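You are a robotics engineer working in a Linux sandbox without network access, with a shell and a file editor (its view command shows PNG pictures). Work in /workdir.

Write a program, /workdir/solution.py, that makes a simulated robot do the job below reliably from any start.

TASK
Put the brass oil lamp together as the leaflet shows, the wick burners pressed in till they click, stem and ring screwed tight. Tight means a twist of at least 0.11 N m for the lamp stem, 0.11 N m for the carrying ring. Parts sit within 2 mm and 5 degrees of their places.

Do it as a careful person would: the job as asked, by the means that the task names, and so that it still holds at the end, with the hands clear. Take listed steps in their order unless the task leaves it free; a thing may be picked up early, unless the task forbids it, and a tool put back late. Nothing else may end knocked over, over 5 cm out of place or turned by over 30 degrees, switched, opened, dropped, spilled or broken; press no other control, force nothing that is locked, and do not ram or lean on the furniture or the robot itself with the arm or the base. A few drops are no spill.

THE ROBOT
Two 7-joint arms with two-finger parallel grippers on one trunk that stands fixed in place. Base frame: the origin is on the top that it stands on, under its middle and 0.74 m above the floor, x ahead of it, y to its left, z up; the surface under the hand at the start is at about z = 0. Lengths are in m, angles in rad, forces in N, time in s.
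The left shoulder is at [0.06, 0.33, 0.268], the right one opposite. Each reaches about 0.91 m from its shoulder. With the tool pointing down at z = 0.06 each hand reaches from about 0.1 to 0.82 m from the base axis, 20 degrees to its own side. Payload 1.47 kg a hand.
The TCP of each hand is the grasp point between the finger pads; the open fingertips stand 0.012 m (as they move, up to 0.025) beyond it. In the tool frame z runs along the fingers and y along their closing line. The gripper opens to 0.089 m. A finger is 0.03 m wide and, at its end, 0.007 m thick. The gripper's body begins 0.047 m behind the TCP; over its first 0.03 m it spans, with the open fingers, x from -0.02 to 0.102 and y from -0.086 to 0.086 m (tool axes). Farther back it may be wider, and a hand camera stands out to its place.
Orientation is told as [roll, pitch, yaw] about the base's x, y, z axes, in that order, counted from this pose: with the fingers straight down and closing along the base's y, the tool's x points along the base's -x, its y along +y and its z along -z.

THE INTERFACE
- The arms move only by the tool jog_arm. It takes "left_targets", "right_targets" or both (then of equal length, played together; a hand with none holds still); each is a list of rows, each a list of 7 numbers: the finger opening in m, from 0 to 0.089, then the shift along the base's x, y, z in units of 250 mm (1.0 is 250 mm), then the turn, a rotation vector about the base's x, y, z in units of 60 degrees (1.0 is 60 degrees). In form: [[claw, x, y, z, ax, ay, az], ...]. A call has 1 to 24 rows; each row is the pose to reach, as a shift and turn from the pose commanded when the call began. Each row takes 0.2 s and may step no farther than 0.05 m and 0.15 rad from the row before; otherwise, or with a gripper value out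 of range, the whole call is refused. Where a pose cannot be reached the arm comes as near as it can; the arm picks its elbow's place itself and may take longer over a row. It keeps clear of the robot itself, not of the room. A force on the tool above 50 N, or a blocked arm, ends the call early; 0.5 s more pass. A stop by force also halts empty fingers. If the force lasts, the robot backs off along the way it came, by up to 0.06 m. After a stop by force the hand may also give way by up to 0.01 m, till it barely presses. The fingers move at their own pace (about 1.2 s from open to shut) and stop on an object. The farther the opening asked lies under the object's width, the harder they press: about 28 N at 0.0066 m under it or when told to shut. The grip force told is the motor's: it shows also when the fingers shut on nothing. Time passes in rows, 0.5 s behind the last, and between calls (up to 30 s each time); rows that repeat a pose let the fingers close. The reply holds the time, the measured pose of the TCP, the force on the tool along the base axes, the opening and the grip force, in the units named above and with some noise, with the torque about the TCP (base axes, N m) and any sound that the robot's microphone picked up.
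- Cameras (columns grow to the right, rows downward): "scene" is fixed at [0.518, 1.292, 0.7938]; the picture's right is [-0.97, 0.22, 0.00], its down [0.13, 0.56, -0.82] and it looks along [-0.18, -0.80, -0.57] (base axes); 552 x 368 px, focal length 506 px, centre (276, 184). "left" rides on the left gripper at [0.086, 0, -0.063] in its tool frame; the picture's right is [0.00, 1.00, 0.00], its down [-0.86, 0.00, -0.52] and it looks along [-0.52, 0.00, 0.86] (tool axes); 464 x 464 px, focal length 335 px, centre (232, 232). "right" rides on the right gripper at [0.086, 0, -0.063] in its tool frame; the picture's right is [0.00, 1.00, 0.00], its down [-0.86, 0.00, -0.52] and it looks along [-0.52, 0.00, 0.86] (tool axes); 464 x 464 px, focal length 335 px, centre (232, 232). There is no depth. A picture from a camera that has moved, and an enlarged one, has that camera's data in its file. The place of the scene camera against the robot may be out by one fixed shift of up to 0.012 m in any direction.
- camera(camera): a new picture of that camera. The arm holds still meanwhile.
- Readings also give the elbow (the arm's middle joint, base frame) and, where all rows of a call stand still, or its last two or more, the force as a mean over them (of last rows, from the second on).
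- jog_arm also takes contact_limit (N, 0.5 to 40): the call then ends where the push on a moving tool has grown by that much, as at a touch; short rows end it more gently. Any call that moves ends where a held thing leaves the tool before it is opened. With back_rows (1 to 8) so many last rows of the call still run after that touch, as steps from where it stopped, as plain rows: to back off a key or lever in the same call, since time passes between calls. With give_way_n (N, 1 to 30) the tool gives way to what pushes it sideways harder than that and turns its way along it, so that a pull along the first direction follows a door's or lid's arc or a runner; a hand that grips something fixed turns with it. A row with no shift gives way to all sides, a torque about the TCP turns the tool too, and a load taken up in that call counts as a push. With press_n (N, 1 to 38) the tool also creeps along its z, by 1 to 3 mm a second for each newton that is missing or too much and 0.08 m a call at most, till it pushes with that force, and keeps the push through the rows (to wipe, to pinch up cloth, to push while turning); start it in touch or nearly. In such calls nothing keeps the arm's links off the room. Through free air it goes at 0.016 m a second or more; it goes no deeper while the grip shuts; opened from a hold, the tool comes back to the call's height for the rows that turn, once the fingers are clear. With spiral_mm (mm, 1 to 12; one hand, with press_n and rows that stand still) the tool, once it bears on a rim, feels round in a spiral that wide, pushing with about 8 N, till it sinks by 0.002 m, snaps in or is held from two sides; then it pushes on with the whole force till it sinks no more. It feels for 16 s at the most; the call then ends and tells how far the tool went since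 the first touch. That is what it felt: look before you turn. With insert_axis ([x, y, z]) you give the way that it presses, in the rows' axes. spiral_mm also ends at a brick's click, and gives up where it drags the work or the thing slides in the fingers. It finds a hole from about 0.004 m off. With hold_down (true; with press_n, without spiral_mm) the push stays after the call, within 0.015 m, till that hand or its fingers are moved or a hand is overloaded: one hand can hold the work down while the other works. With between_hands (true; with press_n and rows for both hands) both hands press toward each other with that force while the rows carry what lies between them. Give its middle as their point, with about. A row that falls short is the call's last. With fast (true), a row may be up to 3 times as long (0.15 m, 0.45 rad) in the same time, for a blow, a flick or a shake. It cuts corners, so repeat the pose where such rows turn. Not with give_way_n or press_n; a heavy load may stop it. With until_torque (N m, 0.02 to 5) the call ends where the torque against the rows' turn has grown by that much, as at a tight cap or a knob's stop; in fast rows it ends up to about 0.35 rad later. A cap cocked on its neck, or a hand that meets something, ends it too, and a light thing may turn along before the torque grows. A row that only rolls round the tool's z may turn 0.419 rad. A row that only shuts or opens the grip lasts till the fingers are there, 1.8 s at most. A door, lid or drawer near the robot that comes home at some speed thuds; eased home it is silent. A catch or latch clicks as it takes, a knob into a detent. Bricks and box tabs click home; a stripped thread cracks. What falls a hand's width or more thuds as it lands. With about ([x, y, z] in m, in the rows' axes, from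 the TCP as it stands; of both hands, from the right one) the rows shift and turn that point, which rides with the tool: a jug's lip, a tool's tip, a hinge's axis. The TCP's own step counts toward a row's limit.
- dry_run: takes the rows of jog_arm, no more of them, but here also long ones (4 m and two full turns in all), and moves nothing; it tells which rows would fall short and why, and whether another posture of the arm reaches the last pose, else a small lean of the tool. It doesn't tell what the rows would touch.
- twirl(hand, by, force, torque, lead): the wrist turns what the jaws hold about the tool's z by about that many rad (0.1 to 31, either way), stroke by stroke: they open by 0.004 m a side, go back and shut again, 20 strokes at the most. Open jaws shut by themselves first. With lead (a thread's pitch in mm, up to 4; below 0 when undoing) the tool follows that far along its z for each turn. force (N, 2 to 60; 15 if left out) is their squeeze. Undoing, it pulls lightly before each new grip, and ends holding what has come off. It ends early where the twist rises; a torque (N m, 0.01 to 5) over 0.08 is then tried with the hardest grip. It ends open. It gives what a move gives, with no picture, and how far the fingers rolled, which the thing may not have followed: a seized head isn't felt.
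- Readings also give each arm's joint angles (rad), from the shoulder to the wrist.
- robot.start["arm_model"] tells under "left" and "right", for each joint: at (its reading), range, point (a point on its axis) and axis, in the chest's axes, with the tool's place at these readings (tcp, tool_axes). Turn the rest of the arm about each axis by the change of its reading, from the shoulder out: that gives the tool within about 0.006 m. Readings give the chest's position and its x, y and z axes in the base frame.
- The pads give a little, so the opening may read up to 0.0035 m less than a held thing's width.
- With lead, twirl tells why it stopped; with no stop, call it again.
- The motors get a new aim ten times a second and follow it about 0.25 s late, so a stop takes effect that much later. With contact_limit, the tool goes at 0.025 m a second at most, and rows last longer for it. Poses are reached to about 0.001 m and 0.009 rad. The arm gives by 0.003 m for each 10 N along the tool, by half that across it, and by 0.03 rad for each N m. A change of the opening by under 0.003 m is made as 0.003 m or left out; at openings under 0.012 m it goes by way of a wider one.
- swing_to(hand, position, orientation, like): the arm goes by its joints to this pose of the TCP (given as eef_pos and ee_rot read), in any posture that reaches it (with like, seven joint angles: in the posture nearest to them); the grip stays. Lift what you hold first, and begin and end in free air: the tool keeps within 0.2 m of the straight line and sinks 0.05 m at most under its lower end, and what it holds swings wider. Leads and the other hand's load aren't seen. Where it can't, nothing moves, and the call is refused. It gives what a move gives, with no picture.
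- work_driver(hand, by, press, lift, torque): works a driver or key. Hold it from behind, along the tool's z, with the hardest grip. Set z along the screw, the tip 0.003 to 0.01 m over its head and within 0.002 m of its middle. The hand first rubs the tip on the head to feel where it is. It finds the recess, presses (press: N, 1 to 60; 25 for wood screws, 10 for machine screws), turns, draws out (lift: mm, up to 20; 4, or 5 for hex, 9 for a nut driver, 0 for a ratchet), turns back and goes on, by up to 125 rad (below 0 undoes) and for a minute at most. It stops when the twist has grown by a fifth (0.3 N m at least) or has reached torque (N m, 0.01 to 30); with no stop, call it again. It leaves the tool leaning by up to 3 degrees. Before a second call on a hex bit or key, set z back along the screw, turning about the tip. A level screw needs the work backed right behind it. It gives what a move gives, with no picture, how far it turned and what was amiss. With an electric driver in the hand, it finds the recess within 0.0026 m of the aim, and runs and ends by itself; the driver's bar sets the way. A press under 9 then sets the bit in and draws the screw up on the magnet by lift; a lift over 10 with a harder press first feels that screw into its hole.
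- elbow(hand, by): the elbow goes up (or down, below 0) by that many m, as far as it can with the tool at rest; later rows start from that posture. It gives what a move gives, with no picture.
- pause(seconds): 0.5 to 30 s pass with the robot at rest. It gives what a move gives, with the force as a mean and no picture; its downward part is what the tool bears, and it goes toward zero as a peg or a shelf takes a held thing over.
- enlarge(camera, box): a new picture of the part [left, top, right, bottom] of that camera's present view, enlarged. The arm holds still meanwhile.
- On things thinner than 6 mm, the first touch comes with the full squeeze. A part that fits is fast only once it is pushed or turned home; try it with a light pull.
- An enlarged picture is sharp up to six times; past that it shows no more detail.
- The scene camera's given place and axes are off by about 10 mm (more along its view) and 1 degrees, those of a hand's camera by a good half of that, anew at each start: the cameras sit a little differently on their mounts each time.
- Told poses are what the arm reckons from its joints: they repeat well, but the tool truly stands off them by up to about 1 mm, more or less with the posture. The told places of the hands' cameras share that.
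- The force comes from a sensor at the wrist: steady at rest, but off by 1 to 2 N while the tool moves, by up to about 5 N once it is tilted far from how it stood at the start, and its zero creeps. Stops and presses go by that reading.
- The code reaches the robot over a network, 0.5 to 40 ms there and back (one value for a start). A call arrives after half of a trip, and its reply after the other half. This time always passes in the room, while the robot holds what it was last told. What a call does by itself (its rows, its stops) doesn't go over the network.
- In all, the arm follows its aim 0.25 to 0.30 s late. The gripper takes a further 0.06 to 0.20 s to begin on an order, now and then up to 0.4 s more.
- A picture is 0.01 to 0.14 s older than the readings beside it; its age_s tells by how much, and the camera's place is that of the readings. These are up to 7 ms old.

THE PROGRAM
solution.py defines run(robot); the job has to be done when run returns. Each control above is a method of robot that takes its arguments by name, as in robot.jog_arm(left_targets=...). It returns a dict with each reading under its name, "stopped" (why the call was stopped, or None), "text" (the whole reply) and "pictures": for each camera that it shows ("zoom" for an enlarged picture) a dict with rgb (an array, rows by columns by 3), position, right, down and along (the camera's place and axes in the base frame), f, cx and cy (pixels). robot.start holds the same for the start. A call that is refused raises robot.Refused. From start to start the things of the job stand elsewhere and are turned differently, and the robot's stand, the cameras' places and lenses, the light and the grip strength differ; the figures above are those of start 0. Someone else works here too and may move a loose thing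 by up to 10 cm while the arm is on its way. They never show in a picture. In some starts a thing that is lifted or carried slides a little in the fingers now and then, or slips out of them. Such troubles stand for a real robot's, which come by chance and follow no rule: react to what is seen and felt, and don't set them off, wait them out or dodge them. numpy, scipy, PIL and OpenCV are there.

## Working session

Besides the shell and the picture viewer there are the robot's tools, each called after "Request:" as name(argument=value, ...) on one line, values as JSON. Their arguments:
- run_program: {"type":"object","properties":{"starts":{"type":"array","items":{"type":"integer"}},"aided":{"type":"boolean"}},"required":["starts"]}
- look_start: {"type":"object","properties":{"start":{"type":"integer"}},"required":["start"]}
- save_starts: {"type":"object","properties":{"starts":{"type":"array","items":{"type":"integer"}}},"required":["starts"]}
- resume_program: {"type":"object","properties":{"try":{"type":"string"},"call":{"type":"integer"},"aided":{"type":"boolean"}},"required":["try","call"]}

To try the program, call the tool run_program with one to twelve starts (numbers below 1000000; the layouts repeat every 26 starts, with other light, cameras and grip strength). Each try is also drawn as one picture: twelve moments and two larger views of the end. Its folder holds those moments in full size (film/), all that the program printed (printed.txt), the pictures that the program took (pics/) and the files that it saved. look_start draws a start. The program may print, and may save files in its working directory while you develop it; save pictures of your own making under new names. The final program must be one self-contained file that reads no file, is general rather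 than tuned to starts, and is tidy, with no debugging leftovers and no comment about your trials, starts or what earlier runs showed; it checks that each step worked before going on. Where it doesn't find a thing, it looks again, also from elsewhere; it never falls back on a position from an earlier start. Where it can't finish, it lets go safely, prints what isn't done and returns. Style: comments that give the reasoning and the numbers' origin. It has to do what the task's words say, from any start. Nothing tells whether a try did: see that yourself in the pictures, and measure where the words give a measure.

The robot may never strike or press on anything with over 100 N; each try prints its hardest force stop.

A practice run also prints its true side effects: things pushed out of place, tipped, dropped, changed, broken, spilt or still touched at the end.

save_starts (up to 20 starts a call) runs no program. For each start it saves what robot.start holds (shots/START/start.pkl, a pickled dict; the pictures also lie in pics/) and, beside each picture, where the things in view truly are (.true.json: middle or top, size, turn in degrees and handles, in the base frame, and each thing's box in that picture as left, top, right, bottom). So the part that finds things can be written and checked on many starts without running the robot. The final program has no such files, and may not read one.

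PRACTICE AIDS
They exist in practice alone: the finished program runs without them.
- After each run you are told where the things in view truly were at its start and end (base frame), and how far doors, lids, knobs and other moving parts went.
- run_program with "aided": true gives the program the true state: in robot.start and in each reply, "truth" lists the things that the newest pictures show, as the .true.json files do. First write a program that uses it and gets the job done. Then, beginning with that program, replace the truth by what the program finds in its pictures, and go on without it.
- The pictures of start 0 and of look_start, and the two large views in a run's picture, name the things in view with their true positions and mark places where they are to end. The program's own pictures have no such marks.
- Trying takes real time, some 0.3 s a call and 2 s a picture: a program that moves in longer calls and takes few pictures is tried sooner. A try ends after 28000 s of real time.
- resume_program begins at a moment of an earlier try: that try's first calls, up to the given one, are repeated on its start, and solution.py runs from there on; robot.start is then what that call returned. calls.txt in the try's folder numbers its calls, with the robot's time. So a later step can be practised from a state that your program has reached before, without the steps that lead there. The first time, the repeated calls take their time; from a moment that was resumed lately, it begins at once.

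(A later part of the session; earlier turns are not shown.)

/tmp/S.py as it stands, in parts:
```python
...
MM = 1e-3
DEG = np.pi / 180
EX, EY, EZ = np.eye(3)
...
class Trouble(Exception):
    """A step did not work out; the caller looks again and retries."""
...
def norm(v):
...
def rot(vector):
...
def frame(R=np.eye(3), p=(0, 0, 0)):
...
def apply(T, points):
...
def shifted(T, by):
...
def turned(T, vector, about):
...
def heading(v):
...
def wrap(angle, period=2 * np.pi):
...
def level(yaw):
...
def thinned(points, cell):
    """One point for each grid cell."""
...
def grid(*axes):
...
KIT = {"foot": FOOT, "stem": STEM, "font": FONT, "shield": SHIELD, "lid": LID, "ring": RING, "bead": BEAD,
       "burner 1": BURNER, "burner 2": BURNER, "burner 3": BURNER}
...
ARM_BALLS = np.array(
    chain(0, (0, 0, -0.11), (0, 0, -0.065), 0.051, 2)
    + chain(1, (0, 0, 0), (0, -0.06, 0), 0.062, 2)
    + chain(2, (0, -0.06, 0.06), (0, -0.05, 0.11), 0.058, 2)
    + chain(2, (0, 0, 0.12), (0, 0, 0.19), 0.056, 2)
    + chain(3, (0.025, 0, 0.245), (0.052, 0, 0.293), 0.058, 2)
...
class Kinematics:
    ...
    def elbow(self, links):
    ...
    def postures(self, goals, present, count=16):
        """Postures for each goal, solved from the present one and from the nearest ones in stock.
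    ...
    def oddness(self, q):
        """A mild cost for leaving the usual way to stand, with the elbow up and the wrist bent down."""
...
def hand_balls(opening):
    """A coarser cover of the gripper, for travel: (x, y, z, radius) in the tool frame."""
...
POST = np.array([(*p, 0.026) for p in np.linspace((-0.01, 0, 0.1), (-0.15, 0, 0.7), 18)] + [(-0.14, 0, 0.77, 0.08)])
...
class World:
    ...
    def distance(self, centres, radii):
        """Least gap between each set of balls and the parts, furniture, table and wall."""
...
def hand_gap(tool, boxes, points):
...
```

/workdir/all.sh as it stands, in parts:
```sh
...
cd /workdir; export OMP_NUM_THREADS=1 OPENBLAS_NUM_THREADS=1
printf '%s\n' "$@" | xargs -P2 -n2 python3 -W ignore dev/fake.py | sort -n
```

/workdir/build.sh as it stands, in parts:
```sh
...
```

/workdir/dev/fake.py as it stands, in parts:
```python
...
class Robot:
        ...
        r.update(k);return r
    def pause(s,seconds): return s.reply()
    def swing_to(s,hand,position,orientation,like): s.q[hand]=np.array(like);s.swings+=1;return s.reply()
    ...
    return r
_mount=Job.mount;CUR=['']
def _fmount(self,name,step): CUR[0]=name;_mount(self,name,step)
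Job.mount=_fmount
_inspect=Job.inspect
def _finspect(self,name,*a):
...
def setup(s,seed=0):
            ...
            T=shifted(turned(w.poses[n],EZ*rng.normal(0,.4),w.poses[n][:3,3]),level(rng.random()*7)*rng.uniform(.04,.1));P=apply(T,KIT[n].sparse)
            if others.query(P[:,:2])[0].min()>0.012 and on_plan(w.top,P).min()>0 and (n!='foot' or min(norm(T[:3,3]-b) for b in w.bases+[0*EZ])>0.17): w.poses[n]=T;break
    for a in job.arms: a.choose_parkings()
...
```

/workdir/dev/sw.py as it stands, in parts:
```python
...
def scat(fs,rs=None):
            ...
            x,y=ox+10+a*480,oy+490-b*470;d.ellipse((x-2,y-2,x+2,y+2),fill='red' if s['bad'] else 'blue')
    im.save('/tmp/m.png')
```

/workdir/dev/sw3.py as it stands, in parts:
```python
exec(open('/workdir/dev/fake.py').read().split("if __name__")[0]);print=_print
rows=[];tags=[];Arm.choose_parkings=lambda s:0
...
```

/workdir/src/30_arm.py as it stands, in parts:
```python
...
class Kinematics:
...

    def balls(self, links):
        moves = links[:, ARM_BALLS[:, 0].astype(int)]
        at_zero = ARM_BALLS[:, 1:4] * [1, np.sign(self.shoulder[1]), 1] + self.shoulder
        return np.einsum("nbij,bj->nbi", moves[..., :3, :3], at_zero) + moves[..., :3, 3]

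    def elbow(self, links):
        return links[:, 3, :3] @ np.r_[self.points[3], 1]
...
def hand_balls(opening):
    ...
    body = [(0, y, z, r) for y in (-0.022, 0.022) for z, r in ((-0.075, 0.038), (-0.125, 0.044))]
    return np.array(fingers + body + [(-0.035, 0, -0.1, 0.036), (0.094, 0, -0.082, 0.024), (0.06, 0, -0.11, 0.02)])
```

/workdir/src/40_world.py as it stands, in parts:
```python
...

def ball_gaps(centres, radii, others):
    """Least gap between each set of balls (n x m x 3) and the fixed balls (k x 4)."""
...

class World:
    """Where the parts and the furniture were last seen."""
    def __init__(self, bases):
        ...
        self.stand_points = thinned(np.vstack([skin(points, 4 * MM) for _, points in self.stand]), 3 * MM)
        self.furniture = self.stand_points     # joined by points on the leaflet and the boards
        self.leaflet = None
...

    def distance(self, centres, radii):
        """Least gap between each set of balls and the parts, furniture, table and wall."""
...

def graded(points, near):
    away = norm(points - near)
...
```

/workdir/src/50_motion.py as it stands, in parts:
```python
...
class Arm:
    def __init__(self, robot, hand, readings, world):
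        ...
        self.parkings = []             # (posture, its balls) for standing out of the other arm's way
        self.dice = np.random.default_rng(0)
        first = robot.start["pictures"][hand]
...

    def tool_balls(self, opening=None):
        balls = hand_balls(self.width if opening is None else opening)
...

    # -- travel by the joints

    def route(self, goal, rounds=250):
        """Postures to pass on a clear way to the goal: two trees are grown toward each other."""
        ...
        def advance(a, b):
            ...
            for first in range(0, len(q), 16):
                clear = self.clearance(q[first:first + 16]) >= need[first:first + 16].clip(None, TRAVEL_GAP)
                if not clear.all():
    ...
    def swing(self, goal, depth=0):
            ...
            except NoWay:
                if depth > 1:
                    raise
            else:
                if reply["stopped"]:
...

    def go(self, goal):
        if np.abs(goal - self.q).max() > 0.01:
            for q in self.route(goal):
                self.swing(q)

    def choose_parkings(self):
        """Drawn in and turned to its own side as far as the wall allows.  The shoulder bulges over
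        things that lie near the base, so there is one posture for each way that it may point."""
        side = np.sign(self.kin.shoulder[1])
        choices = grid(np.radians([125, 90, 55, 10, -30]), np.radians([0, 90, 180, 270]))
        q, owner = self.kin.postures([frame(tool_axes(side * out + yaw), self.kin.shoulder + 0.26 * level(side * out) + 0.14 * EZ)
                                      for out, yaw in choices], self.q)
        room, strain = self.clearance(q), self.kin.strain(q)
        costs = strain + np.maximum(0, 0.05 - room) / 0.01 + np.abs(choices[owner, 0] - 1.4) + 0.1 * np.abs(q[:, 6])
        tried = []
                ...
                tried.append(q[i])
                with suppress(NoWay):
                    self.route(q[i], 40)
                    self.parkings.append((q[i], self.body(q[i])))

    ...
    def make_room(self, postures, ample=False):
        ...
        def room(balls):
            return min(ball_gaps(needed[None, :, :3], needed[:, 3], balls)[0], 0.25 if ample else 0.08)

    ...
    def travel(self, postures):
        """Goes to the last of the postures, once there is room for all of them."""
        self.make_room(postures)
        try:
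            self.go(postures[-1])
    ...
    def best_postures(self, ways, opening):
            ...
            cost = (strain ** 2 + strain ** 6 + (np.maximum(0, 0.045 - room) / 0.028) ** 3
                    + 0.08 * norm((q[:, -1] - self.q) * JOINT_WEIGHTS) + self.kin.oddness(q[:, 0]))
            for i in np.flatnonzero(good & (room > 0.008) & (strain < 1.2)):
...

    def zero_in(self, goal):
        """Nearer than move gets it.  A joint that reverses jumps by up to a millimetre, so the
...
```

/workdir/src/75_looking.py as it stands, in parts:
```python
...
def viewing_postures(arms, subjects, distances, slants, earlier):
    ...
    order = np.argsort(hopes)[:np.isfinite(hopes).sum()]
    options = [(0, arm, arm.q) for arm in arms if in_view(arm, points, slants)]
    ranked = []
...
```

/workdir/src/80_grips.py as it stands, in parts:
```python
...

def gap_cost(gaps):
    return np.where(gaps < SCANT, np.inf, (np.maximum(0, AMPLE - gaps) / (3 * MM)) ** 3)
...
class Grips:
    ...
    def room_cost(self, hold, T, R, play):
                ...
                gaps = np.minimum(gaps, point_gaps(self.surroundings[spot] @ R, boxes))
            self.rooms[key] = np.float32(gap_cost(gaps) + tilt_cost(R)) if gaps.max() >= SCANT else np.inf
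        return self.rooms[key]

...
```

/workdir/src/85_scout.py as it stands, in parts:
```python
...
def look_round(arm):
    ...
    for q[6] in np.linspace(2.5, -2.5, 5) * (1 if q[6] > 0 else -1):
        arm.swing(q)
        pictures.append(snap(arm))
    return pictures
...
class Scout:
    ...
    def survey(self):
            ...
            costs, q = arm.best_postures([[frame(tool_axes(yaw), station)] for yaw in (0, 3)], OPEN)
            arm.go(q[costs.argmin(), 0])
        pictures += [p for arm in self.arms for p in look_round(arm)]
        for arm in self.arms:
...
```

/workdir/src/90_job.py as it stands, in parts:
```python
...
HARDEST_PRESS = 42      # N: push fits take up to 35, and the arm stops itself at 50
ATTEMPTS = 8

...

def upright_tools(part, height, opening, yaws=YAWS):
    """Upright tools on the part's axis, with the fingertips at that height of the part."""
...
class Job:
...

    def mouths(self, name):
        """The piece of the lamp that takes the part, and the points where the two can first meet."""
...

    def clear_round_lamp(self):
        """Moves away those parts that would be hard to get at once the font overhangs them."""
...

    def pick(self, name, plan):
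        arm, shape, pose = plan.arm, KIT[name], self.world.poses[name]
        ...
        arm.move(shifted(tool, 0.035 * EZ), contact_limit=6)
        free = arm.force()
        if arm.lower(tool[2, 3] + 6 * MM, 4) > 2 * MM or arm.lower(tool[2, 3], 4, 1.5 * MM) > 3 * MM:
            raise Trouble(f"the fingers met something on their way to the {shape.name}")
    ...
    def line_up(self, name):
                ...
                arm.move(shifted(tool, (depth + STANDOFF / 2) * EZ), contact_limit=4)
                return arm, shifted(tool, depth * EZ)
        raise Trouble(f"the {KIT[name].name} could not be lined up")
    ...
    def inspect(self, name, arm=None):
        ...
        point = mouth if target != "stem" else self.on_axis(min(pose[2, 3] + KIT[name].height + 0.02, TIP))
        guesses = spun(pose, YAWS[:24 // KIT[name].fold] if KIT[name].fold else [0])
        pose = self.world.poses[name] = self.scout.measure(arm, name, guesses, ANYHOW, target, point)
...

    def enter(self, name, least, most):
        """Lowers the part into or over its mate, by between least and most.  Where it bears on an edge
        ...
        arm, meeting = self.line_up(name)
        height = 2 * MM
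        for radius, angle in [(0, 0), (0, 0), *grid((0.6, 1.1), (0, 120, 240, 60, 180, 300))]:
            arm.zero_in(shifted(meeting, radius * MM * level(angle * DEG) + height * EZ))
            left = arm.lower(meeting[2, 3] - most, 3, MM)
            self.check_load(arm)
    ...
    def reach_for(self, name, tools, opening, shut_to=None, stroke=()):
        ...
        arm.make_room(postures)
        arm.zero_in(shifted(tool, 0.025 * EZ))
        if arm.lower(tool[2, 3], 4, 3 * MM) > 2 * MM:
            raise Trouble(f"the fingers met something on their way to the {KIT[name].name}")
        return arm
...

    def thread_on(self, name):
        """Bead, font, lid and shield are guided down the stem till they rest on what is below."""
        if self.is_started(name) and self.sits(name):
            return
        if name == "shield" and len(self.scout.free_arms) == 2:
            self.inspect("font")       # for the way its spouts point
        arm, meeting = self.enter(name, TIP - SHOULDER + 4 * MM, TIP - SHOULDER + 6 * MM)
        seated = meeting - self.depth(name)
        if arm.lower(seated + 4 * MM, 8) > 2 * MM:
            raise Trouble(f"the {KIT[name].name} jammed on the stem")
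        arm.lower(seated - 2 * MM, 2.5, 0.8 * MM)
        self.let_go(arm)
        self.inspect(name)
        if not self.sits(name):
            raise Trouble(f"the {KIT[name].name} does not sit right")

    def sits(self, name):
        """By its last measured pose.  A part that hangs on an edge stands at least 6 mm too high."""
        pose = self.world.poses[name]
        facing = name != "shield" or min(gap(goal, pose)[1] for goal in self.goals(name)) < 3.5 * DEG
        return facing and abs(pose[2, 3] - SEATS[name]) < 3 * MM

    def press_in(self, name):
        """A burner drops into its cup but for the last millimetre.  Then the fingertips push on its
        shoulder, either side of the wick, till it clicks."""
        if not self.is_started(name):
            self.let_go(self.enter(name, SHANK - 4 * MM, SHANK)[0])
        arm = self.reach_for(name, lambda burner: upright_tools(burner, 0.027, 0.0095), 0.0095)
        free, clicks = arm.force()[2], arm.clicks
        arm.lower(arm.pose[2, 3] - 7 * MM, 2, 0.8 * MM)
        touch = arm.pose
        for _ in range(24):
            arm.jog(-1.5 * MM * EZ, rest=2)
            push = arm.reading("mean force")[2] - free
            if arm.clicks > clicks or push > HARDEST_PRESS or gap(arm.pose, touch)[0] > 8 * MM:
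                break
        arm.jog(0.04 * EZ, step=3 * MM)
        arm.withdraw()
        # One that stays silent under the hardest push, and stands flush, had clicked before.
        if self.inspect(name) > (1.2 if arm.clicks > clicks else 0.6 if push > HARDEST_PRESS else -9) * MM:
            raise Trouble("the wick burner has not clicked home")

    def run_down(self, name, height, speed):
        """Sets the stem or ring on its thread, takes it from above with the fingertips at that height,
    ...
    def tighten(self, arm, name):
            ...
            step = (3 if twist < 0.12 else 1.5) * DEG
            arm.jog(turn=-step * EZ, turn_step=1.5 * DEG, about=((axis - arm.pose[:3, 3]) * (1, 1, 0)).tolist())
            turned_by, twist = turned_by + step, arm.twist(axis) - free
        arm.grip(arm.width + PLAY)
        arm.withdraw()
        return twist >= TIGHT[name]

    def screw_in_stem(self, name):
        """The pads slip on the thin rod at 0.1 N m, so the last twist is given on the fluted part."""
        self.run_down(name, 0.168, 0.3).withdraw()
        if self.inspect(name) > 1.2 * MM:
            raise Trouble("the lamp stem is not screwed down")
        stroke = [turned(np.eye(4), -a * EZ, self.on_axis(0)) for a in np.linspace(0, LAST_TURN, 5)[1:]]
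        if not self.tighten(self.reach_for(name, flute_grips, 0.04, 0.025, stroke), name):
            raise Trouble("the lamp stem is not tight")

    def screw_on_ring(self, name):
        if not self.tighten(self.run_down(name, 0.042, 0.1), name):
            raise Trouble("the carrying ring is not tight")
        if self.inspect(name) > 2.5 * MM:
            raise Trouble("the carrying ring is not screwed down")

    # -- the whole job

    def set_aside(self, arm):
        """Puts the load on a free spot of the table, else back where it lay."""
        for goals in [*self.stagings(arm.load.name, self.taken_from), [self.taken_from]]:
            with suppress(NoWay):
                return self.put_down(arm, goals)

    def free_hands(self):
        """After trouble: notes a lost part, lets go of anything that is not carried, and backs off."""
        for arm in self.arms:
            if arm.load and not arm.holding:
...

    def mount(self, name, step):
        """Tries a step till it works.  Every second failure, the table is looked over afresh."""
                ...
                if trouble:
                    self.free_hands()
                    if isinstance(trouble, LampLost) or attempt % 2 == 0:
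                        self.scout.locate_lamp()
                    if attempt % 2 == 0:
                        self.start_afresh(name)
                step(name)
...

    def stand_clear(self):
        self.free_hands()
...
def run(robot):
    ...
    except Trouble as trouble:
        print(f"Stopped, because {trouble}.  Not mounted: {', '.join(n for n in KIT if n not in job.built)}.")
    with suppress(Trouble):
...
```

```bash
cd /workdir && cp -r src /tmp/src_bak1 && cat > /tmp/e.py <<'EOF'
exec(open('dev/ed.py').read())
sub('30', '''    return np.array(fingers + body + [(-0.035, 0, -0.1, 0.036), (0.094, 0, -0.082, 0.024), (0.06, 0, -0.11, 0.02)])
''','''    return np.array(fingers + body + [(-0.035, 0, -0.1, 0.036), (0.094, 0, -0.082, 0.024), (0.06, 0, -0.11, 0.02)])


def guard_balls(opening):
    """The wider cover that the robot keeps off its own body, to about 8 mm, as probed with dry_run."""
    fingers = [(0, s * y, z, r) for s in (-1, 1) for y, z, r in ((opening / 2 + 0.02, -0.003, 0.042), (0.07, -0.033, 0.04))]
    return np.array(fingers + [(-0.005, 0, -0.096, 0.069), (0.086, 0, -0.096, 0.048)])


def riding(T, balls):
    """The balls moved by each of n sets of poses (n x 1 or n x one for each ball): n x balls x 4."""
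    centres = (T[..., :3, :3] * balls[:, None, :3]).sum(-1) + T[..., :3, 3]
    return np.concatenate([centres, np.broadcast_to(balls[:, 3:], centres[..., :1].shape)], -1)


def ball_gaps(sets, others):
    """Least gap between each of n sets of balls and other balls (the same for all, or n sets)."""
    a, b = sets[..., :3], others[..., :3]
    squares = (a ** 2).sum(-1)[..., None] + (b ** 2).sum(-1)[..., None, :] - 2 * a @ b.swapaxes(-1, -2)
    return (np.sqrt(np.maximum(squares, 0)) - sets[..., 3:] - others[..., None, :, 3]).min((-1, -2))
''',
('    def balls(self, links):','    def elbow('),'''    def balls(self, links):
        at_zero = ARM_BALLS[:, 1:] * [1, np.sign(self.shoulder[1]), 1, 1] + np.r_[self.shoulder, 0]
        return riding(links[:, ARM_BALLS[:, 0].astype(int)], at_zero)

''')
sub('40',('def ball_gaps','class World'),'',
'''        self.furniture = self.stand_points ''','''        self.columns = np.array([(*base[:2], z, 0.046) for base in bases for z in np.arange(0, 0.21, 0.025)])
        self.furniture = self.stand_points ''',
('    def distance(self','def graded'),'''    def distance(self, sets):
        """Least gap between each set of balls and the parts, furniture, table and wall."""
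        things = self.tree().query(sets[..., :3], distance_upper_bound=0.11)[0]
        return np.minimum((np.minimum(things, sets[..., 2]) - sets[..., 3]).min(1), self.wall_distance(sets))

    def wall_distance(self, sets):
        return (self.wall[1] - sets @ np.r_[self.wall[0], 1]).min(1)


''')
sub('50',
('    def tool_balls(self','    # -- travel by the joints'),'''    def with_load(self, balls):
        if self.load:
            points = apply(self.load.grip, thinned(KIT[self.load.name].sparse, 0.016))
            balls = np.vstack([balls, np.c_[points, np.full(len(points), 0.012)]])
        return balls

    def body(self, q=None):
        """All the balls of this arm in one posture."""
        links = self.kin.links(self.q if q is None else q)
        hand = riding(links[:, 7:] @ self.kin.tool, self.with_load(hand_balls(self.width)))
        return np.vstack([self.kin.balls(links)[0], hand[0]])

    def clearance(self, q, working=False, opening=None, planning=False):
        """Least gap of each posture to anything.  A working gripper's gap to things on the table
        is left to hand_gap.  In planning, the other arm is taken to make way if it can."""
        world, links, link = self.world, self.kin.links(q), ARM_BALLS[:, 0]
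        arm, T = self.kin.balls(links), links[:, 7] @ self.kin.tool
        opening = self.width if opening is None else opening
        hand, guard = riding(T[:, None], self.with_load(hand_balls(opening))), riding(T[:, None], guard_balls(opening))

        def from_link(first):
            return np.concatenate([arm[:, link >= first], hand], 1)

        def gaps_to(balls):
            return np.minimum(ball_gaps(from_link(2), balls), ball_gaps(guard, balls) + TRAVEL_GAP)

        others = [b for _, b in self.other.parkings] if planning and self.other.can_make_way else [self.other.body()]
        gaps = [np.max([gaps_to(balls) for balls in others], 0),
                ball_gaps(from_link(2), POST),
                ball_gaps(guard, world.columns) + 0.012,
                ball_gaps(guard, arm[:, (link == 1) | (link == 2)]) + 0.02,
                ball_gaps(from_link(5), arm[:, link <= 2]) + 0.008,       # the balls are about that much too large
                ball_gaps(hand, arm[:, (link == 3) | (link == 4)]) + 0.008,
                # swing_to takes some other posture if the elbow would end more than 0.03 m under the TCP,
                # and will not point the tool upward.
                self.kin.elbow(links)[:, 2] + 0.03 - T[:, 2, 3],
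                0.25 * (0.3 - T[:, 2, 2])]
        if working:
            gaps += [world.distance(arm[:, link >= 1]), world.wall_distance(hand)]
        else:
            gaps += [world.distance(from_link(1)), (hand[..., 2] - hand[..., 3]).min(1) - LOW_PARTS]
        return np.min(gaps, 0)

    def shun(self):
        """Makes the posture last aimed at dearer, so that a retry goes about it differently."""
        self.shunned += [] if self.aim is None else [self.aim]
        self.aim = None

    def distaste(self, q):
        return sum(1.5 * np.exp(-(norm((q - p) * JOINT_WEIGHTS) / 0.25) ** 2) for p in self.shunned)

''',
'''        self.dice = ''','''        self.aim, self.shunned = None, []
        self.dice = ''',
'def route(self, goal, rounds=250):','def route(self, goal, room=TRAVEL_GAP, rounds=250):',
'.clip(None, TRAVEL_GAP)','.clip(None, room)',
'self.route(q[i], 40)','self.route(q[i], rounds=40)',
'''                if depth > 1:
                    raise
''','''                if depth > 4 or np.abs(goal - start).max() < 0.12:
                    raise
''',
('    def go(self, goal):','    def choose_parkings'),'''    def go(self, goal):
        """If the robot will not take a route, one with more room is tried from where it got to."""
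        if np.abs(goal - self.q).max() < 0.01:
            return
        if self.clearance(goal, working=True)[0] > 0.004:
            for room in (TRAVEL_GAP, 2 * TRAVEL_GAP):
                route = self.route(goal, room)
                with suppress(NoWay):
                    for q in route:
                        self.swing(q)
                    return
        raise NoWay(f"the {self.hand} arm cannot go there")

''',
'ball_gaps(needed[None, :, :3], needed[:, 3], balls)[0]','ball_gaps(needed, balls)',
'''        self.make_room(postures)
        try:''','''        self.aim = postures[-1]
        self.make_room(postures)
        try:''',
'''                    + 0.08 * norm((q[:, -1] - self.q) * JOINT_WEIGHTS) + self.kin.oddness(q[:, 0]))''',
'''                    + 0.08 * norm((q[:, -1] - self.q) * JOINT_WEIGHTS) + self.kin.oddness(q[:, 0]) + self.distaste(q[:, -1]))''',
'''    def zero_in(self''','''    def check_way_down(self, by):
        """Asks the robot beforehand, since it would swerve from a straight way to keep clear of itself."""
        rows = [[self.asked, 0, 0, float(z / 0.25), 0, 0, 0] for z in np.linspace(0, -by, 5)[1:]]
        if "fall short" in self.robot.dry_run(**{f"{self.hand}_targets": rows})["text"]:
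            raise NoWay(f"the {self.hand} arm cannot come down there")

    def zero_in(self''')
sub('75','options = [(0, arm, arm.q) for','options = [(arm.distaste(arm.q), arm, arm.q) for')
sub('80','''def gap_cost(gaps):''','''def column_cost(world, R, centre, opening):
    """For the same places: the robot stops short where a guard ball touches an arm's column."""
    near = world.columns[norm(world.columns[:, :3] - centre) < 0.27]
    if not len(near):
        return 0
    balls = riding(frame(R, centre), guard_balls(opening))
    gaps = ball_gaps(balls - (PAD_X[..., None] * np.r_[R[:, 0], 0] + PAD_Z[:, None] * np.r_[R[:, 2], 0])[:, :, None], near)
    return np.where(gaps < -2 * MM, np.inf, (np.maximum(0, 12 * MM - gaps) / (10 * MM)) ** 2)


def gap_cost(gaps):''',
('            self.rooms[key] = np.float32(gap_cost','        return self.rooms[key]'),'''            cost = gap_cost(gaps) + tilt_cost(R) + column_cost(self.world, R, place, hold.width + play)
            self.rooms[key] = np.float32(cost) if np.isfinite(cost).any() else np.inf
''')
sub('85','''        arm.swing(q)
        pictures.append''','''        with suppress(NoWay):
            arm.swing(q)
        pictures.append''',
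'''            arm.go(q[costs.argmin(), 0])
''','''            with suppress(NoWay):
                arm.go(q[costs.argmin(), 0] if np.isfinite(costs).any() else arm.q)
''')
sub('90',
'''        free = arm.force()
        if arm.lower(tool[2, 3] + 6''','''        arm.check_way_down(0.035)
        free = arm.force()
        if arm.lower(tool[2, 3] + 6''',
'''                return arm, shifted(tool, depth * EZ)''','''                arm.check_way_down(depth + STANDOFF / 2)
                return arm, shifted(tool, depth * EZ)''',
'''        arm.zero_in(shifted(tool, 0.025 * EZ))
''','''        arm.zero_in(shifted(tool, 0.025 * EZ))
        arm.check_way_down(0.025)
''',
'''        guesses = spun(pose, YAWS[:24 // KIT[name].fold]''','''        if name == "ring":             # it hides what is left to see of the stem
            target, point = "lid", self.on_axis(SEATS["shield"])
        guesses = spun(pose, YAWS[:24 // KIT[name].fold]''',
'''    def enter(self''','''    def is_down(self, name):
        """A height from pictures may be 1.5 mm off, while a part that hangs on an edge or on the start of
        its thread stands at least 4 mm too high.  Before that is believed, it is seen from elsewhere."""
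        for _ in range(3):
            with suppress(Misplaced):
                if self.inspect(name) < 2 * MM:
                    return True
            for arm in self.arms:
                arm.shun()
        return False

    def enter(self''',
'''        height = 2 * MM
        for radius, angle in [(0, 0), (0, 0), *grid((0.6, 1.1), (0, 120, 240, 60, 180, 300))]:
            arm.zero_in(shifted(meeting, radius * MM * level(angle * DEG) + height * EZ))
''','''        height, first = 2 * MM, arm.dice.uniform(0, np.pi / 2)
        for aside in [0, 0] + [0.8 * MM * level(first + yaw) for yaw in YAWS[::6]]:
            arm.zero_in(shifted(meeting, aside + height * EZ))
''',
('    def thread_on(self','    def press_in'),'''    def thread_on(self, name):
        """Bead, font, lid and shield are guided down the stem till they rest on what is below."""
        if self.is_started(name) and self.is_down(name):
            return
        arm, meeting = self.enter(name, TIP - SHOULDER + 4 * MM, TIP - SHOULDER + 6 * MM)
        seated = meeting - self.depth(name)
        if arm.lower(seated + 4 * MM, 8) > 2 * MM:
            raise Trouble(f"the {KIT[name].name} jammed on the stem")
        arm.lower(seated - 2 * MM, 2.5, 0.8 * MM)
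        self.let_go(arm)
        if not self.is_down(name):
            raise Trouble(f"the {KIT[name].name} does not sit right")

    def set_shield(self, name):
        if len(self.scout.free_arms) == 2:
            self.inspect("font")       # for the way its spouts point
        self.thread_on(name)
        self.aim_shield()

    def shield_error(self):
        """The turn that would bring its plate midway between two spouts, by the last measurements."""
        return wrap(heading(self.world.poses["font"][:3, 0]) - heading(self.world.poses["shield"][:3, 0]), 120 * DEG)

    def aim_shield(self):
        """Turns it on the stem, by its plate, if two measurements agree that it is off."""
        if abs(self.shield_error()) > 2.5 * DEG:
            self.inspect("font")
            self.inspect("shield")
        if abs(self.shield_error()) > 2.5 * DEG:
            stroke = self.round_axis(self.shield_error())
            arm = self.reach_for("shield", plate_grips, 0.014, 0.003, stroke)
            arm.grip(0)
            self.turn_round_axis(arm, self.shield_error(), contact_limit=4)
            self.world.poses["shield"] = self.round_axis(self.shield_error())[-1] @ self.world.poses["shield"]
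            arm.grip(0.014)
            arm.withdraw()
            self.inspect("shield")
        if abs(self.shield_error()) > 3.5 * DEG:
            raise Trouble("the light shield faces the wrong way")

''',
('        # One that stays silent','    def run_down'),'''        # One that stays silent under the hardest push, and stands flush, had clicked before.
        if not ((arm.clicks > clicks or push > HARDEST_PRESS) and self.is_down(name)):
            raise Trouble("the wick burner has not clicked home")

''',
'''            arm.jog(turn=-step * EZ, turn_step=1.5 * DEG, about=((axis - arm.pose[:3, 3]) * (1, 1, 0)).tolist())
''','''            self.turn_round_axis(arm, -step)
''',
'''    def mouths(self''','''    def round_axis(self, angle):
        """A turn about the stem, in four stages."""
        return [turned(np.eye(4), a * EZ, self.on_axis(0)) for a in np.linspace(0, angle, 5)[1:]]

    def turn_round_axis(self, arm, angle, **options):
        about = (self.on_axis(0) - arm.pose[:3, 3]) * (1, 1, 0)
        arm.jog(turn=angle * EZ, turn_step=1.5 * DEG, about=about.tolist(), **options)

    def mouths(self''',
('        """The pads slip on the thin rod','    # -- the whole job'),'''        """The pads slip on the thin rod at 0.1 N m, so the last twist is given on the fluted part.
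        If no hand gets there, it is left to the ring, whose twist goes through the stem's thread too."""
        self.run_down(name, 0.168, 0.3).withdraw()
        if not self.is_down(name):
            raise Trouble("the lamp stem is not screwed down")
        for _ in range(3):
            with suppress(NoWay):
                if self.tighten(self.reach_for(name, flute_grips, 0.04, 0.025, self.round_axis(-LAST_TURN)), name):
                    return
                raise Trouble("the lamp stem is not tight")
            self.free_hands()

    def screw_on_ring(self, name):
        if not self.tighten(self.run_down(name, 0.042, 0.1), name):
            raise Trouble("the carrying ring is not tight")
        if not self.is_down(name):
            raise Trouble("the carrying ring is not screwed down")

    def check_shield(self, name):
        """The stem may have taken it or the font along while the ring was tightened."""
        self.inspect("font")
        self.inspect(name)
        self.aim_shield()

''',
'''def upright_tools''','''def plate_grips(shield):
    """Grips all along the upper rim of the shield's plate, reaching 10 mm over it."""
    return [shield @ frame(R, (0, 0.03, 0.025) - (0.037 + 0.008 * abs(R[0, 2])) * R[:, 2])
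            for R in (tool_axes(yaw, pitch) for yaw, pitch in grid((0, 180), range(-75, 90, 15)) * DEG)]


def upright_tools''',
'''                arm.grip(arm.width + PLAY)
            arm.withdraw()

''','''                arm.grip(arm.width + PLAY)
            arm.shun()
            arm.withdraw()

''',
('    def mount(self','    def stand_clear'),'''    def empty_hands(self):
        for arm in self.arms:
            if arm.load:
                self.set_aside(arm)

    def persist(self, name, step, attempts=ATTEMPTS):
        """Tries a step till it works.  After every third failure, the table is looked over afresh."""
        trouble = None
        for arm in self.arms:
            arm.aim, arm.shunned = None, []
        for attempt in range(attempts):
            try:
                if trouble:
                    self.free_hands()
                    if isinstance(trouble, LampLost) or attempt % 3 == 0:
                        self.scout.locate_lamp()
                    if attempt % 3 == 0:
                        self.start_afresh(name)
                return step(name)
            except Trouble as error:
                trouble = error
                print(f"{name}: {trouble}")
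        raise trouble

    def start_afresh(self, name):
        for other in KIT:
            if other != name and other not in self.built:
                with suppress(Trouble):
                    self.scout.locate(other)
        self.empty_hands()

    def assemble(self):
        self.scout.survey()
        for name in [n for n in self.world.poses if n not in ("foot", "stem")]:
            try:
                self.persist(name, self.clear_of_lamp, 3)
            except Trouble:
                self.free_hands()
                self.empty_hands()
        for name, step in (("stem", self.screw_in_stem), ("bead", self.thread_on), ("font", self.thread_on),
                           ("burner 1", self.press_in), ("burner 2", self.press_in), ("burner 3", self.press_in),
                           ("lid", self.thread_on), ("shield", self.set_shield), ("ring", self.screw_on_ring)):
            self.persist(name, step)
            self.built.append(name)
            if name in SEATS:          # known better from the parts' sizes than from pictures
                self.world.poses[name][2, 3] = SEATS[name]
        self.persist("shield", self.check_shield, 3)

''',
'''        self.free_hands()
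        for arm in self.arms:
            if arm.load:
                self.set_aside(arm)
''','''        self.free_hands()
        self.empty_hands()
''',
('    def clear_round_lamp','    def pick('),'''    def clear_of_lamp(self, name):
        """Moves the part away if it would be hard to get at once the font overhangs it."""
        world = self.world
        self.empty_hands()
        if name not in world.poses or norm((world.poses[name] - world.poses["foot"])[:2, 3]) > 0.19:
            return
        lamp = [apply(frame(rot(EZ * yaw), self.on_axis(SEATS[part] + lift)), KIT[part].sparse)
                for part, lift in (("stem", 0), ("font", 0), ("font", 0.022)) for yaw in YAWS[:8:2]]
        furniture, world.furniture = world.furniture, np.vstack([world.furniture] + lamp)
        later = self.plan_aside(name)
        world.furniture = furniture
        if not later or later.cost > 3:
            self.scout.locate(name)
            now = self.plan_aside(name)
            if now and (not later or now.cost < later.cost - 0.7):
                self.put_down(self.pick(name, now), [now.goal])

''',
'ATTEMPTS = 8','ATTEMPTS = 10',
'''Not mounted: {', '.join(n for n in KIT if n not in job.built)}.")''','''Not mounted: {', '.join(n for n in KIT if n not in job.built) or 'nothing'}.")''')
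sub('/workdir/dev/fake.py',"_mount=Job.mount;","_mount=Job.persist;","def _fmount(self,name,step): CUR[0]=name;_mount(self,name,step)\nJob.mount=","def _fmount(self,name,*a): CUR[0]=name;_mount(self,name,*a)\nJob.persist=",
"    def pause(s,","    def dry_run(s,**a): return dict(text='')\n    def pause(s,"," and (n!='foot' or min(norm(T[:3,3]-b) for b in w.bases+[0*EZ])>0.17)"," and (n!='foot' or min(norm(T[:3,3]-b) for b in w.bases+[0*EZ])>0.14)")
sub('/workdir/dev/log.py',"_mount=Job.mount\ndef _lmount(self,name,step):\n    checkpoint(self,'before '+name);_mount(self,name,step)\nJob.mount=","_mount=Job.persist\ndef _lmount(self,name,step,*a):\n    if step.__name__!='clear_of_lamp' or name==list(self.world.poses)[2]: checkpoint(self,'before '+step.__name__+' '+name)\n    _mount(self,name,step,*a)\nJob.persist=")
EOF
python3 /tmp/e.py && ./build.sh && python3 dev/undef.py; grep -n "robot_balls\|\.body()" src/60_picture.py; cat runs/031_start12/calls.txt | tail -3 | cut -c1-200; time ./all.sh 0 12
```

```text
34:        for ball in np.vstack([POST] + [a.body()[:len(ARM_BALLS)] for a in (arm, arm.other)]):
472 110.0 s dry_run
473 110.0 s dry_run
474 110.0 s dry_run
                                                          ~~~~~~~~~~~~~~~~~~~~~~~~~~~~~^^
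                                                          ~~~~~~~~~~~~~~~~~~~~~~~~~~~~~^^
               ~~~~~~~~~~~~~^^^^^^^^^^^^^^^^^^^^^^^^^
               ~~~~~~~~~~~~~^^^^^^^^^^^^^^^^^^^^^^^^^
    close = norm(np.cross(centres, unit(rays.mean(0)))) < norm(rays - rays.mean(0)).max() + balls[:, 3]
    close = norm(np.cross(centres, unit(rays.mean(0)))) < norm(rays - rays.mean(0)).max() + balls[:, 3]
    return umr_maximum(a, axis, None, out, keepdims, initial, where)
    return umr_maximum(a, axis, None, out, keepdims, initial, where)
  File "/tmp/S.py", line 1466, in visible_share
  File "/tmp/S.py", line 1466, in visible_share
0 CRASH jects)
ValueError: zero-size array to reduction operation maximum which has no identity
ValueError: zero-size array to reduction operation maximum which has no identity
12 CRASH jects)
 69s sw140 look8@burner 1; burner 3 STAGE c6.7 r w33 p52>52 r0
 84s sw146 burner 2 STAGE c2.3 r w33 p-0>-0 r0; ring STAGE c4.0 l w16 p62>62 r0Traceback (most recent call last):
  File "/tmp/e.py", line 365, in <module>
    sub('/workdir/dev/log.py',"_mount=Job.mount\ndef _lmount(self,name,step):\n    checkpoint(self,'before '+name);_mount(self,name,step)\nJob.mount=","_mount=Job.persist\ndef _lmount(self,name,step,*a):\n    if step.__name__!='clear_of_lamp' or name==list(self.world.poses)[2]: checkpoint(self,'before '+step.__name__+' '+name)\n    _mount(self,name,step,*a)\nJob.persist=")
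    ~~~^^^^^^^^^^^^^^^^^^^^^^^^^^^^^^^^^^^^^^^^^^^^^^^^^^^^^^^^^^^^^^^^^^^^^^^^^^^^^^^^^^^^^^^^^^^^^^^^^^^^^^^^^^^^^^^^^^^^^^^^^^^^^^^^^^^^^^^^^^^^^^^^^^^^^^^^^^^^^^^^^^^^^^^^^^^^^^^^^^^^^^^^^^^^^^^^^^^^^^^^^^^^^^^^^^^^^^^^^^^^^^^^^^^^^^^^^^^^^^^^^^^^^^^^^^^^^^^^^^^^^^^^^^^^^^^^^^^^^^^^^^^^^^^^^^^^^^^^^^^^^^^^^^^^^^^^^^^^^^^^^^^^^^^^^^^^^^^^^^^^^^^^^^^^^^^^^^^^^^^^^^^^^^^^
  File "<string>", line 8, in sub
AssertionError: ('/workdir/dev/log.py', "_mount=Job.mount\ndef _lmount(self,name,step):\n    checkpoint(self,'before '+name);_mount(self,name,step)\nJob.mount=", 0)

real	2m33.618s
user	2m28.020s
sys	0m5.468s
```

```bash
cd /workdir && cat > /tmp/e.py <<'EOF'
exec(open('dev/ed.py').read())
sub('90','''        if name == "ring":             # it hides what is left to see of the stem''','''        if "lid" in self.built:        # too little is left to see of the stem''')
open('dev/full.py','w').write('''_mount=Job.persist;_CK=[0]
def _lmount(self,name,step,*a):
    if _CK[0]!=_N[0]: _CK[0]=_N[0];checkpoint(self,'before '+step.__name__+' '+name)
    _mount(self,name,step,*a)
Job.persist=_lmount
_fh=Job.free_hands
def _lfh(self):
    _fh(self);checkpoint(self,'freed')
Job.free_hands=_lfh
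run=guarded(run)
''')
EOF
python3 /tmp/e.py && ./build.sh && python3 dev/undef.py; sed -i 's/ | sort -n$//' all.sh; (./all.sh $(seq 0 25) > /tmp/all.txt 2>&1 &) ; sleep 570; cat /tmp/all.txt
```

```text
unused globals {'CUP_RADIUS', 'run', 'CUP_TOP'}
unused methods []
unused attrs set()
2 ok 71s sw142 
0 ok 86s sw156 burner 2 STAGE c2.3 r w33 p-0>-0 r0; ring STAGE c4.0 l w16 p62>62 r0
3 ok 52s sw127 
1 FAIL 52s sw151 !! bead: there is no way to take the glazed bead
4 ok 66s sw131 burner 3 c5.0 r w14 p0>-90 r0; ring STAGE c3.4 r w16 p-1>-5 r15
6 ok 60s sw110 
5 ok 73s sw177 burner 2 STAGE c2.3 r w14 p-15>-15 r0; burner 2 STAGE c2.9 r w14 p-15>-15 r0; burner 3 STAGE c1.6 r w14 p-8>-8 r0
7 ok 75s sw164 !! burner 3: no clear way for the right arm
8 ok 57s sw142 burner 2 STAGE c2.6 l w33 p-7>-8 r0
10 ok 61s sw156 burner 3 STAGE c1.7 l w14 p7>8 r-0
11 ok 50s sw147 
9 ok 72s sw203 burner 2 STAGE c1.8 l w14 p-7>-8 r0; !! burner 2: the left arm cannot make way; !! ring: the left arm cannot make way
14 ok 46s sw134 ring c4.9 r w16 p43>-52 r-0
12 ok 58s sw147 look8@burner 1; burner 3 STAGE c6.7 r w33 p52>52 r0
15 ok 54s sw145 
13 ok 55s sw136 
18 ok 56s sw132 burner 2 STAGE c1.2 r w14 p0>0 r0; ring c4.6 l w16 p35>-60 r0
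```

```bash
cd /workdir && sleep 280; tail -n +18 /tmp/all.txt; cat dev/why.py | head -40
```

```text
16 ok 96s sw157 !! stem: there is no place to look from; burner 3 STAGE c1.3 r w14 p0>0 r0; burner 3 c5.8 r w14 p60>-30 r0; ring STAGE c10.3 r w16 p-2>-2 r-15
19 ok 47s sw150 
17 ok 46s sw120 
20 ok 56s sw157 ring STAGE c2.4 r w16 p-32>-32 r-0
22 ok 51s sw133 burner 3 STAGE c3.1 l w14 p-15>-15 r0
21 ok 51s sw142 look8@burner 2; !! burner 3: no clear way for the right arm
23 ok 53s sw142 burner 1 STAGE c1.4 r w14 p-0>0 r0
24 ok 44s sw141 
25 ok 48s sw153 burner 1 STAGE c3.5 r w33 p-23>-23 r0; look8@ring
# explains failed routes
exec(open('/workdir/dev/fake.py').read().split("if __name__")[0])
def gaps_of(self,q,working=False):
    links=self.kin.links(q);arm,radii,link=self.kin.balls(links),ARM_BALLS[:,4],ARM_BALLS[:,0];B=self.body(q);sel=np.r_[link>=2,np.ones(len(B)-len(link),bool)];c,r=B[None,sel,:3],B[sel,3]
    O=self.other.body();D=norm(c[0][:,None]-O[:,:3])-r[:,None]-O[:,3];i,j=np.unravel_index(D.argmin(),D.shape)
    return f"q{q} tcp{self.kin.tool_pose(q)[0,:3,3]} all{self.clearance(q)[0]*1e3:.0f} post{ball_gaps(c,r,POST)[0]*1e3:.0f} other{D.min()*1e3:.0f}({i+4},{j}) world{self.world.distance(c,r)[0]*1e3:.0f} elbow{(self.kin.elbow(links)[0,2]+.03-self.kin.tool_pose(q)[0,2,3])*1e3:.0f}"
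_route=Arm.route
def route(self,goal,*a):
    if a: return _route(self,goal,*a)
    try: return _route(self,goal)
    except NoWay:
        _print(self.hand,[f.name for f in traceback.extract_stack()[-6:-1]],'\n from',gaps_of(self,self.q),'\n to  ',gaps_of(self,goal),'\n other',gaps_of(self.other,self.other.q),'\n line',(self.clearance(np.linspace(self.q,goal,25))*1e3).round().astype(int));raise
Arm.route=route
_plan=Grips.plan
def plan(self,pose,goals,rise):
    p=_plan(self,pose,goals,rise)
    if not p and len(SHOWN)<5:
        ch=self.choices(pose,goals);SHOWN.append(1);o=[]
        for a in self.arms:
            t=np.isfinite([x[0] for x in self.reaching(a,[pose@inv(c[1]) for c in ch],HOVER)]);g=np.isfinite([x[0] for x in self.reaching(a,[c[3]@inv(c[1]) for c in ch],rise)]);o.append((a.hand[0],int(t.sum()),int(g.sum())))
        _print('NONE',self.name,pose[:3,3],'z',pose[:3,2],'->',goals[0][:3,3],len(ch),o,'pitches',sorted({round(np.arcsin((pose@inv(c[1]))[2,0])/DEG) for c in ch}))
    return p
Grips.plan=plan;SHOWN=[]
_asm=Job.mount
def skip(self,name,step):
    only=[a[2:] for a in sys.argv if a.startswith('--')]
    if not only or name.split()[0] in only: return _asm(self,name,step)
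    self.world.poses[name]=self.goals(name)[0];self.built.append(name)
Job.mount=skip
ATTEMPTS=1
for arg in [a for a in sys.argv[1:] if a[0]!='-']:
    job=setup(*map(int,arg.split(':')))
    try: job.assemble()
    except Trouble as e: _print(arg,CUR,e)
```

Request:
look_start(start=1)

```text
clock: 0.0
left_eef_pos: [0.068, 0.7309, 0.2627]
left_ee_rot: [0.002, 0.002, 0.0]
left_ft_force: [0.0, 0.0, 0.0]
left_moment: [0.0, 0.0, 0.0]
left_grip_width: 0.0888
left_finger_force: 0.2
left_joint angles: [-1.536, -0.253, -0.012, 2.204, -0.005, 1.189, 1.597]
left_elbow: [0.0589, 0.308, 0.565]
right_eef_pos: [0.3854, 0.0684, 0.3299]
right_ee_rot: [-0.002, 0.003, 0.002]
right_ft_force: [0.0, 0.0, 0.0]
right_moment: [0.0, 0.0, 0.0]
right_grip_width: 0.0888
right_finger_force: 0.1
right_joint angles: [0.836, 0.126, 0.054, 1.597, -0.005, 1.422, -2.253]
right_elbow: [0.1179, -0.2619, 0.552]
chest position: [0.0, 0.0001, 0.268]
chest axes: [[1.0, 0.0, 0.0], [0.0, 1.0, 0.0], [0.0, 0.0, 1.0]]
head pan, tilt: [0.279, 1.183]
pictures: runs/032_start1/pics/000_scene.png, runs/032_start1/pics/000_right.png, runs/032_start1/pics/000_left.png
```

View /workdir/runs/032_start1/pics/000_scene.png

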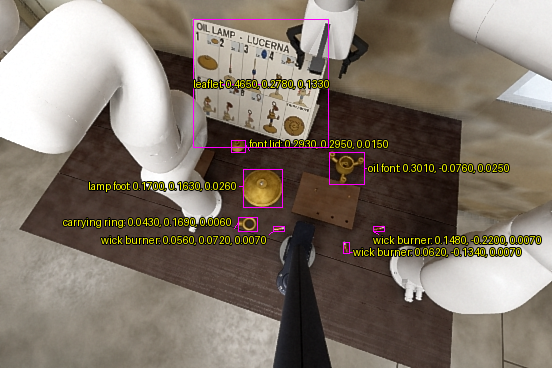

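```bash
cd /workdir && python3 - <<'EOF'
exec(open('dev/ed.py').read())
sub('/workdir/dev/why.py','ball_gaps(c,r,POST)[0]','ball_gaps(B[sel],POST)','self.world.distance(c,r)[0]','self.world.distance(B[None,sel])[0]','def route(self,goal,*a):\n    if a: return _route(self,goal,*a)\n    try: return _route(self,goal)','def route(self,goal,*a,**k):\n    if k: return _route(self,goal,**k)\n    try: return _route(self,goal,*a)','_asm=Job.mount\ndef skip(self,name,step):','_asm=Job.persist\ndef skip(self,name,step,*n):','return _asm(self,name,step)\n    self.world.poses[name]=self.goals(name)[0];self.built.append(name)\nJob.mount','return _asm(self,name,step,1)\n    if not n: self.world.poses[name]=self.goals(name)[0]\nJob.persist')
sub('/workdir/dev/fake.py','_mount(self,name,*a)','_mount(self,name,a[0],ATTEMPTS)')
EOF
export OMP_NUM_THREADS=1 OPENBLAS_NUM_THREADS=1; python3 -W ignore dev/why.py 1 --bead | cut -c1-250 & python3 -W ignore dev/why.py 9 | cut -c1-250 > /tmp/w9.txt; wait; cat /tmp/w9.txt
```

```text
left ['examine', 'look', 'look', 'travel', 'go'] 
 from q[ 2.73 -1.05  0.58  2.05  0.55  2.    0.76] tcp[-0.09  0.54  0.41] all74 post344 other369(6,21) world240 elbow74 
 to   q[ 0.67 -0.81 -1.14  2.72  2.43 -1.27  0.52] tcp[0.13 0.47 0.14] all28 post230 other327(4,25) world51 elbow381 
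 other q[ 2.14 -1.09 -1.23  2.78 -0.56  1.29  1.41] tcp[ 0.11 -0.12  0.12] all34 post87 other307(25,0) world34 elbow329 
 line [  74   57   34    5  -27  -60  -90 -117 -136 -145 -144 -130 -104  -67  -20   35   65   44   15    3   32   79   63   51   28]
left ['examine', 'look', 'look', 'travel', 'go'] 
 from q[ 2.73 -1.05  0.58  2.05  0.55  2.    0.76] tcp[-0.09  0.54  0.41] all74 post344 other593(6,2) world240 elbow74 
 to   q[ 0.67 -0.81 -1.14  2.72  2.43 -1.27  0.52] tcp[0.13 0.47 0.14] all28 post230 other513(4,3) world51 elbow381 
 other q[ 1.42 -1.17 -0.58  2.02 -0.63  2.12 -0.6 ] tcp[ 0.32 -0.38  0.41] all45 post294 other589(4,2) world162 elbow45 
 line [  74   57   34    5  -27  -60  -90 -117 -136 -145 -144 -130 -104  -67  -20   35   65   44   15    3   32   79   63   51   28]
left ['examine', 'look', 'look', 'travel', 'go'] 
 from q[ 2.73 -1.05  0.58  2.05  0.55  2.    0.76] tcp[-0.09  0.54  0.41] all74 post344 other593(6,2) world240 elbow74 
 to   q[-0.24 -0.91 -1.08  2.72  2.57 -1.11  1.67] tcp[0.06 0.48 0.14] all30 post182 other463(4,3) world41 elbow362 
 other q[ 1.42 -1.17 -0.58  2.02 -0.63  2.12 -0.6 ] tcp[ 0.32 -0.38  0.41] all45 post294 other589(4,2) world162 elbow45 
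 line [  74   57   33    3  -30  -65  -99 -129 -152 -166 -170 -163 -142 -110  -67  -16   42   69   75  122  118   85   61   51   30]
NONE bead [0.08 0.45 0.01] z [0.99 0.16 0.01] -> [0.17 0.16 0.09] 0 [('l', 0, 0), ('r', 0, 0)] pitches []
NONE bead [0.08 0.45 0.01] z [0.99 0.16 0.01] -> [ 0.48 -0.06  0.  ] 0 [('l', 0, 0), ('r', 0, 0)] pitches []
NONE bead [0.08 0.45 0.01] z [0.99 0.16 0.01] -> [ 0.5  -0.06  0.01] 0 [('l', 0, 0), ('r', 0, 0)] pitches []
NONE bead [0.08 0.45 0.01] z [0.99 0.16 0.01] -> [ 0.5  -0.16  0.  ] 0 [('l', 0, 0), ('r', 0, 0)] pitches []
NONE bead [0.08 0.45 0.01] z [0.99 0.16 0.01] -> [ 0.52 -0.16  0.01] 0 [('l', 0, 0), ('r', 0, 0)] pitches []
1 ['bead'] there is no way to take the glazed bead
left ['examine', 'look', 'look', 'travel', 'go'] 
 from q[ 2.68 -1.07  0.58  2.04  0.57  2.03  0.73] tcp[-0.09  0.54  0.41] all42 post345 other42(7,30) world239 elbow68 
 to   q[ 1.13 -0.97 -0.77  2.23 -0.72  1.87 -0.53] tcp[0.35 0.42 0.31] all41 post268 other44(28,30) world244 elbow181 
 other q[ 1.1   0.55  0.19  1.39 -0.08  1.23  1.07] tcp[0.26 0.25 0.2 ] all42 post195 other42(30,7) world167 elbow325 
 line [ 42  49  54  48  43  40  38  37  38  39  42  46  49  14 -22 -57 -58 -48 -55 -57 -56 -49 -19  10  41]
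NONE burner 2 [ 0.12 -0.05  0.01] z [-0.5   0.87 -0.  ] -> [0.18 0.25 0.14] 0 [('l', 0, 0), ('r', 0, 0)] pitches []
left ['_fpick', 'pick', 'travel', 'make_room', 'go'] 
 from q[-0.13  0.82  1.08  1.9  -1.19  0.53 -2.59] tcp[ 0.47 -0.15  0.12] all39 post238 other223(21,34) world75 elbow362 
 to   q[ 2.36  0.8   2.72  2.09 -0.3   1.79  0.42] tcp[0.06 0.59 0.41] all129 post139 other454(7,3) world252 elbow129 
 other q[ 1.42 -1.17 -0.58  2.02 -0.63  2.12 -0.6 ] tcp[ 0.32 -0.38  0.41] all45 post294 other223(34,21) world234 elbow45 
 line [ 39  53  68  29 -34 -42  -6  39  -3 -21 -58 -38  -6  14   9  20  38  45  52  66  85 106 116 127 129]
9 ['burner 2'] the left arm cannot make way
```

```bash
cd /workdir && cat > dev/planview.py <<'EOF'
exec(open('/workdir/dev/fake.py').read().split("if __name__")[0])
Arm.choose_parkings=lambda s:None
ims=[]
for arg in sys.argv[1:]:
    w=setup(*map(int,arg.split(':'))).world;S=500;im=np.full((420,750,3),255,np.uint8)
    def px(P): return np.c_[375-P[:,1]*S,330-P[:,0]*S].astype(int)
    def dots(P,c):
        for p in px(P): cv2.circle(im,tuple(map(int,p)),1,c,-1)
    dots(PLAN[::3,::3][w.top[::3,::3]>0],(235,235,235));dots(w.furniture,(130,130,130))
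    for n,T in w.poses.items(): dots(apply(T,KIT[n].sparse),(0,120,200));cv2.putText(im,n.replace('urner ',''),tuple(map(int,px(T[None,:3,3])[0]+8)),0,.4,(200,0,0))
    cv2.putText(im,arg,(5,20),0,.7,(0,0,0));ims.append(im)
cv2.imwrite('/tmp/m.png',np.vstack(ims))
EOF
python3 -W ignore dev/planview.py 1 16
```

```text
(no output)
```

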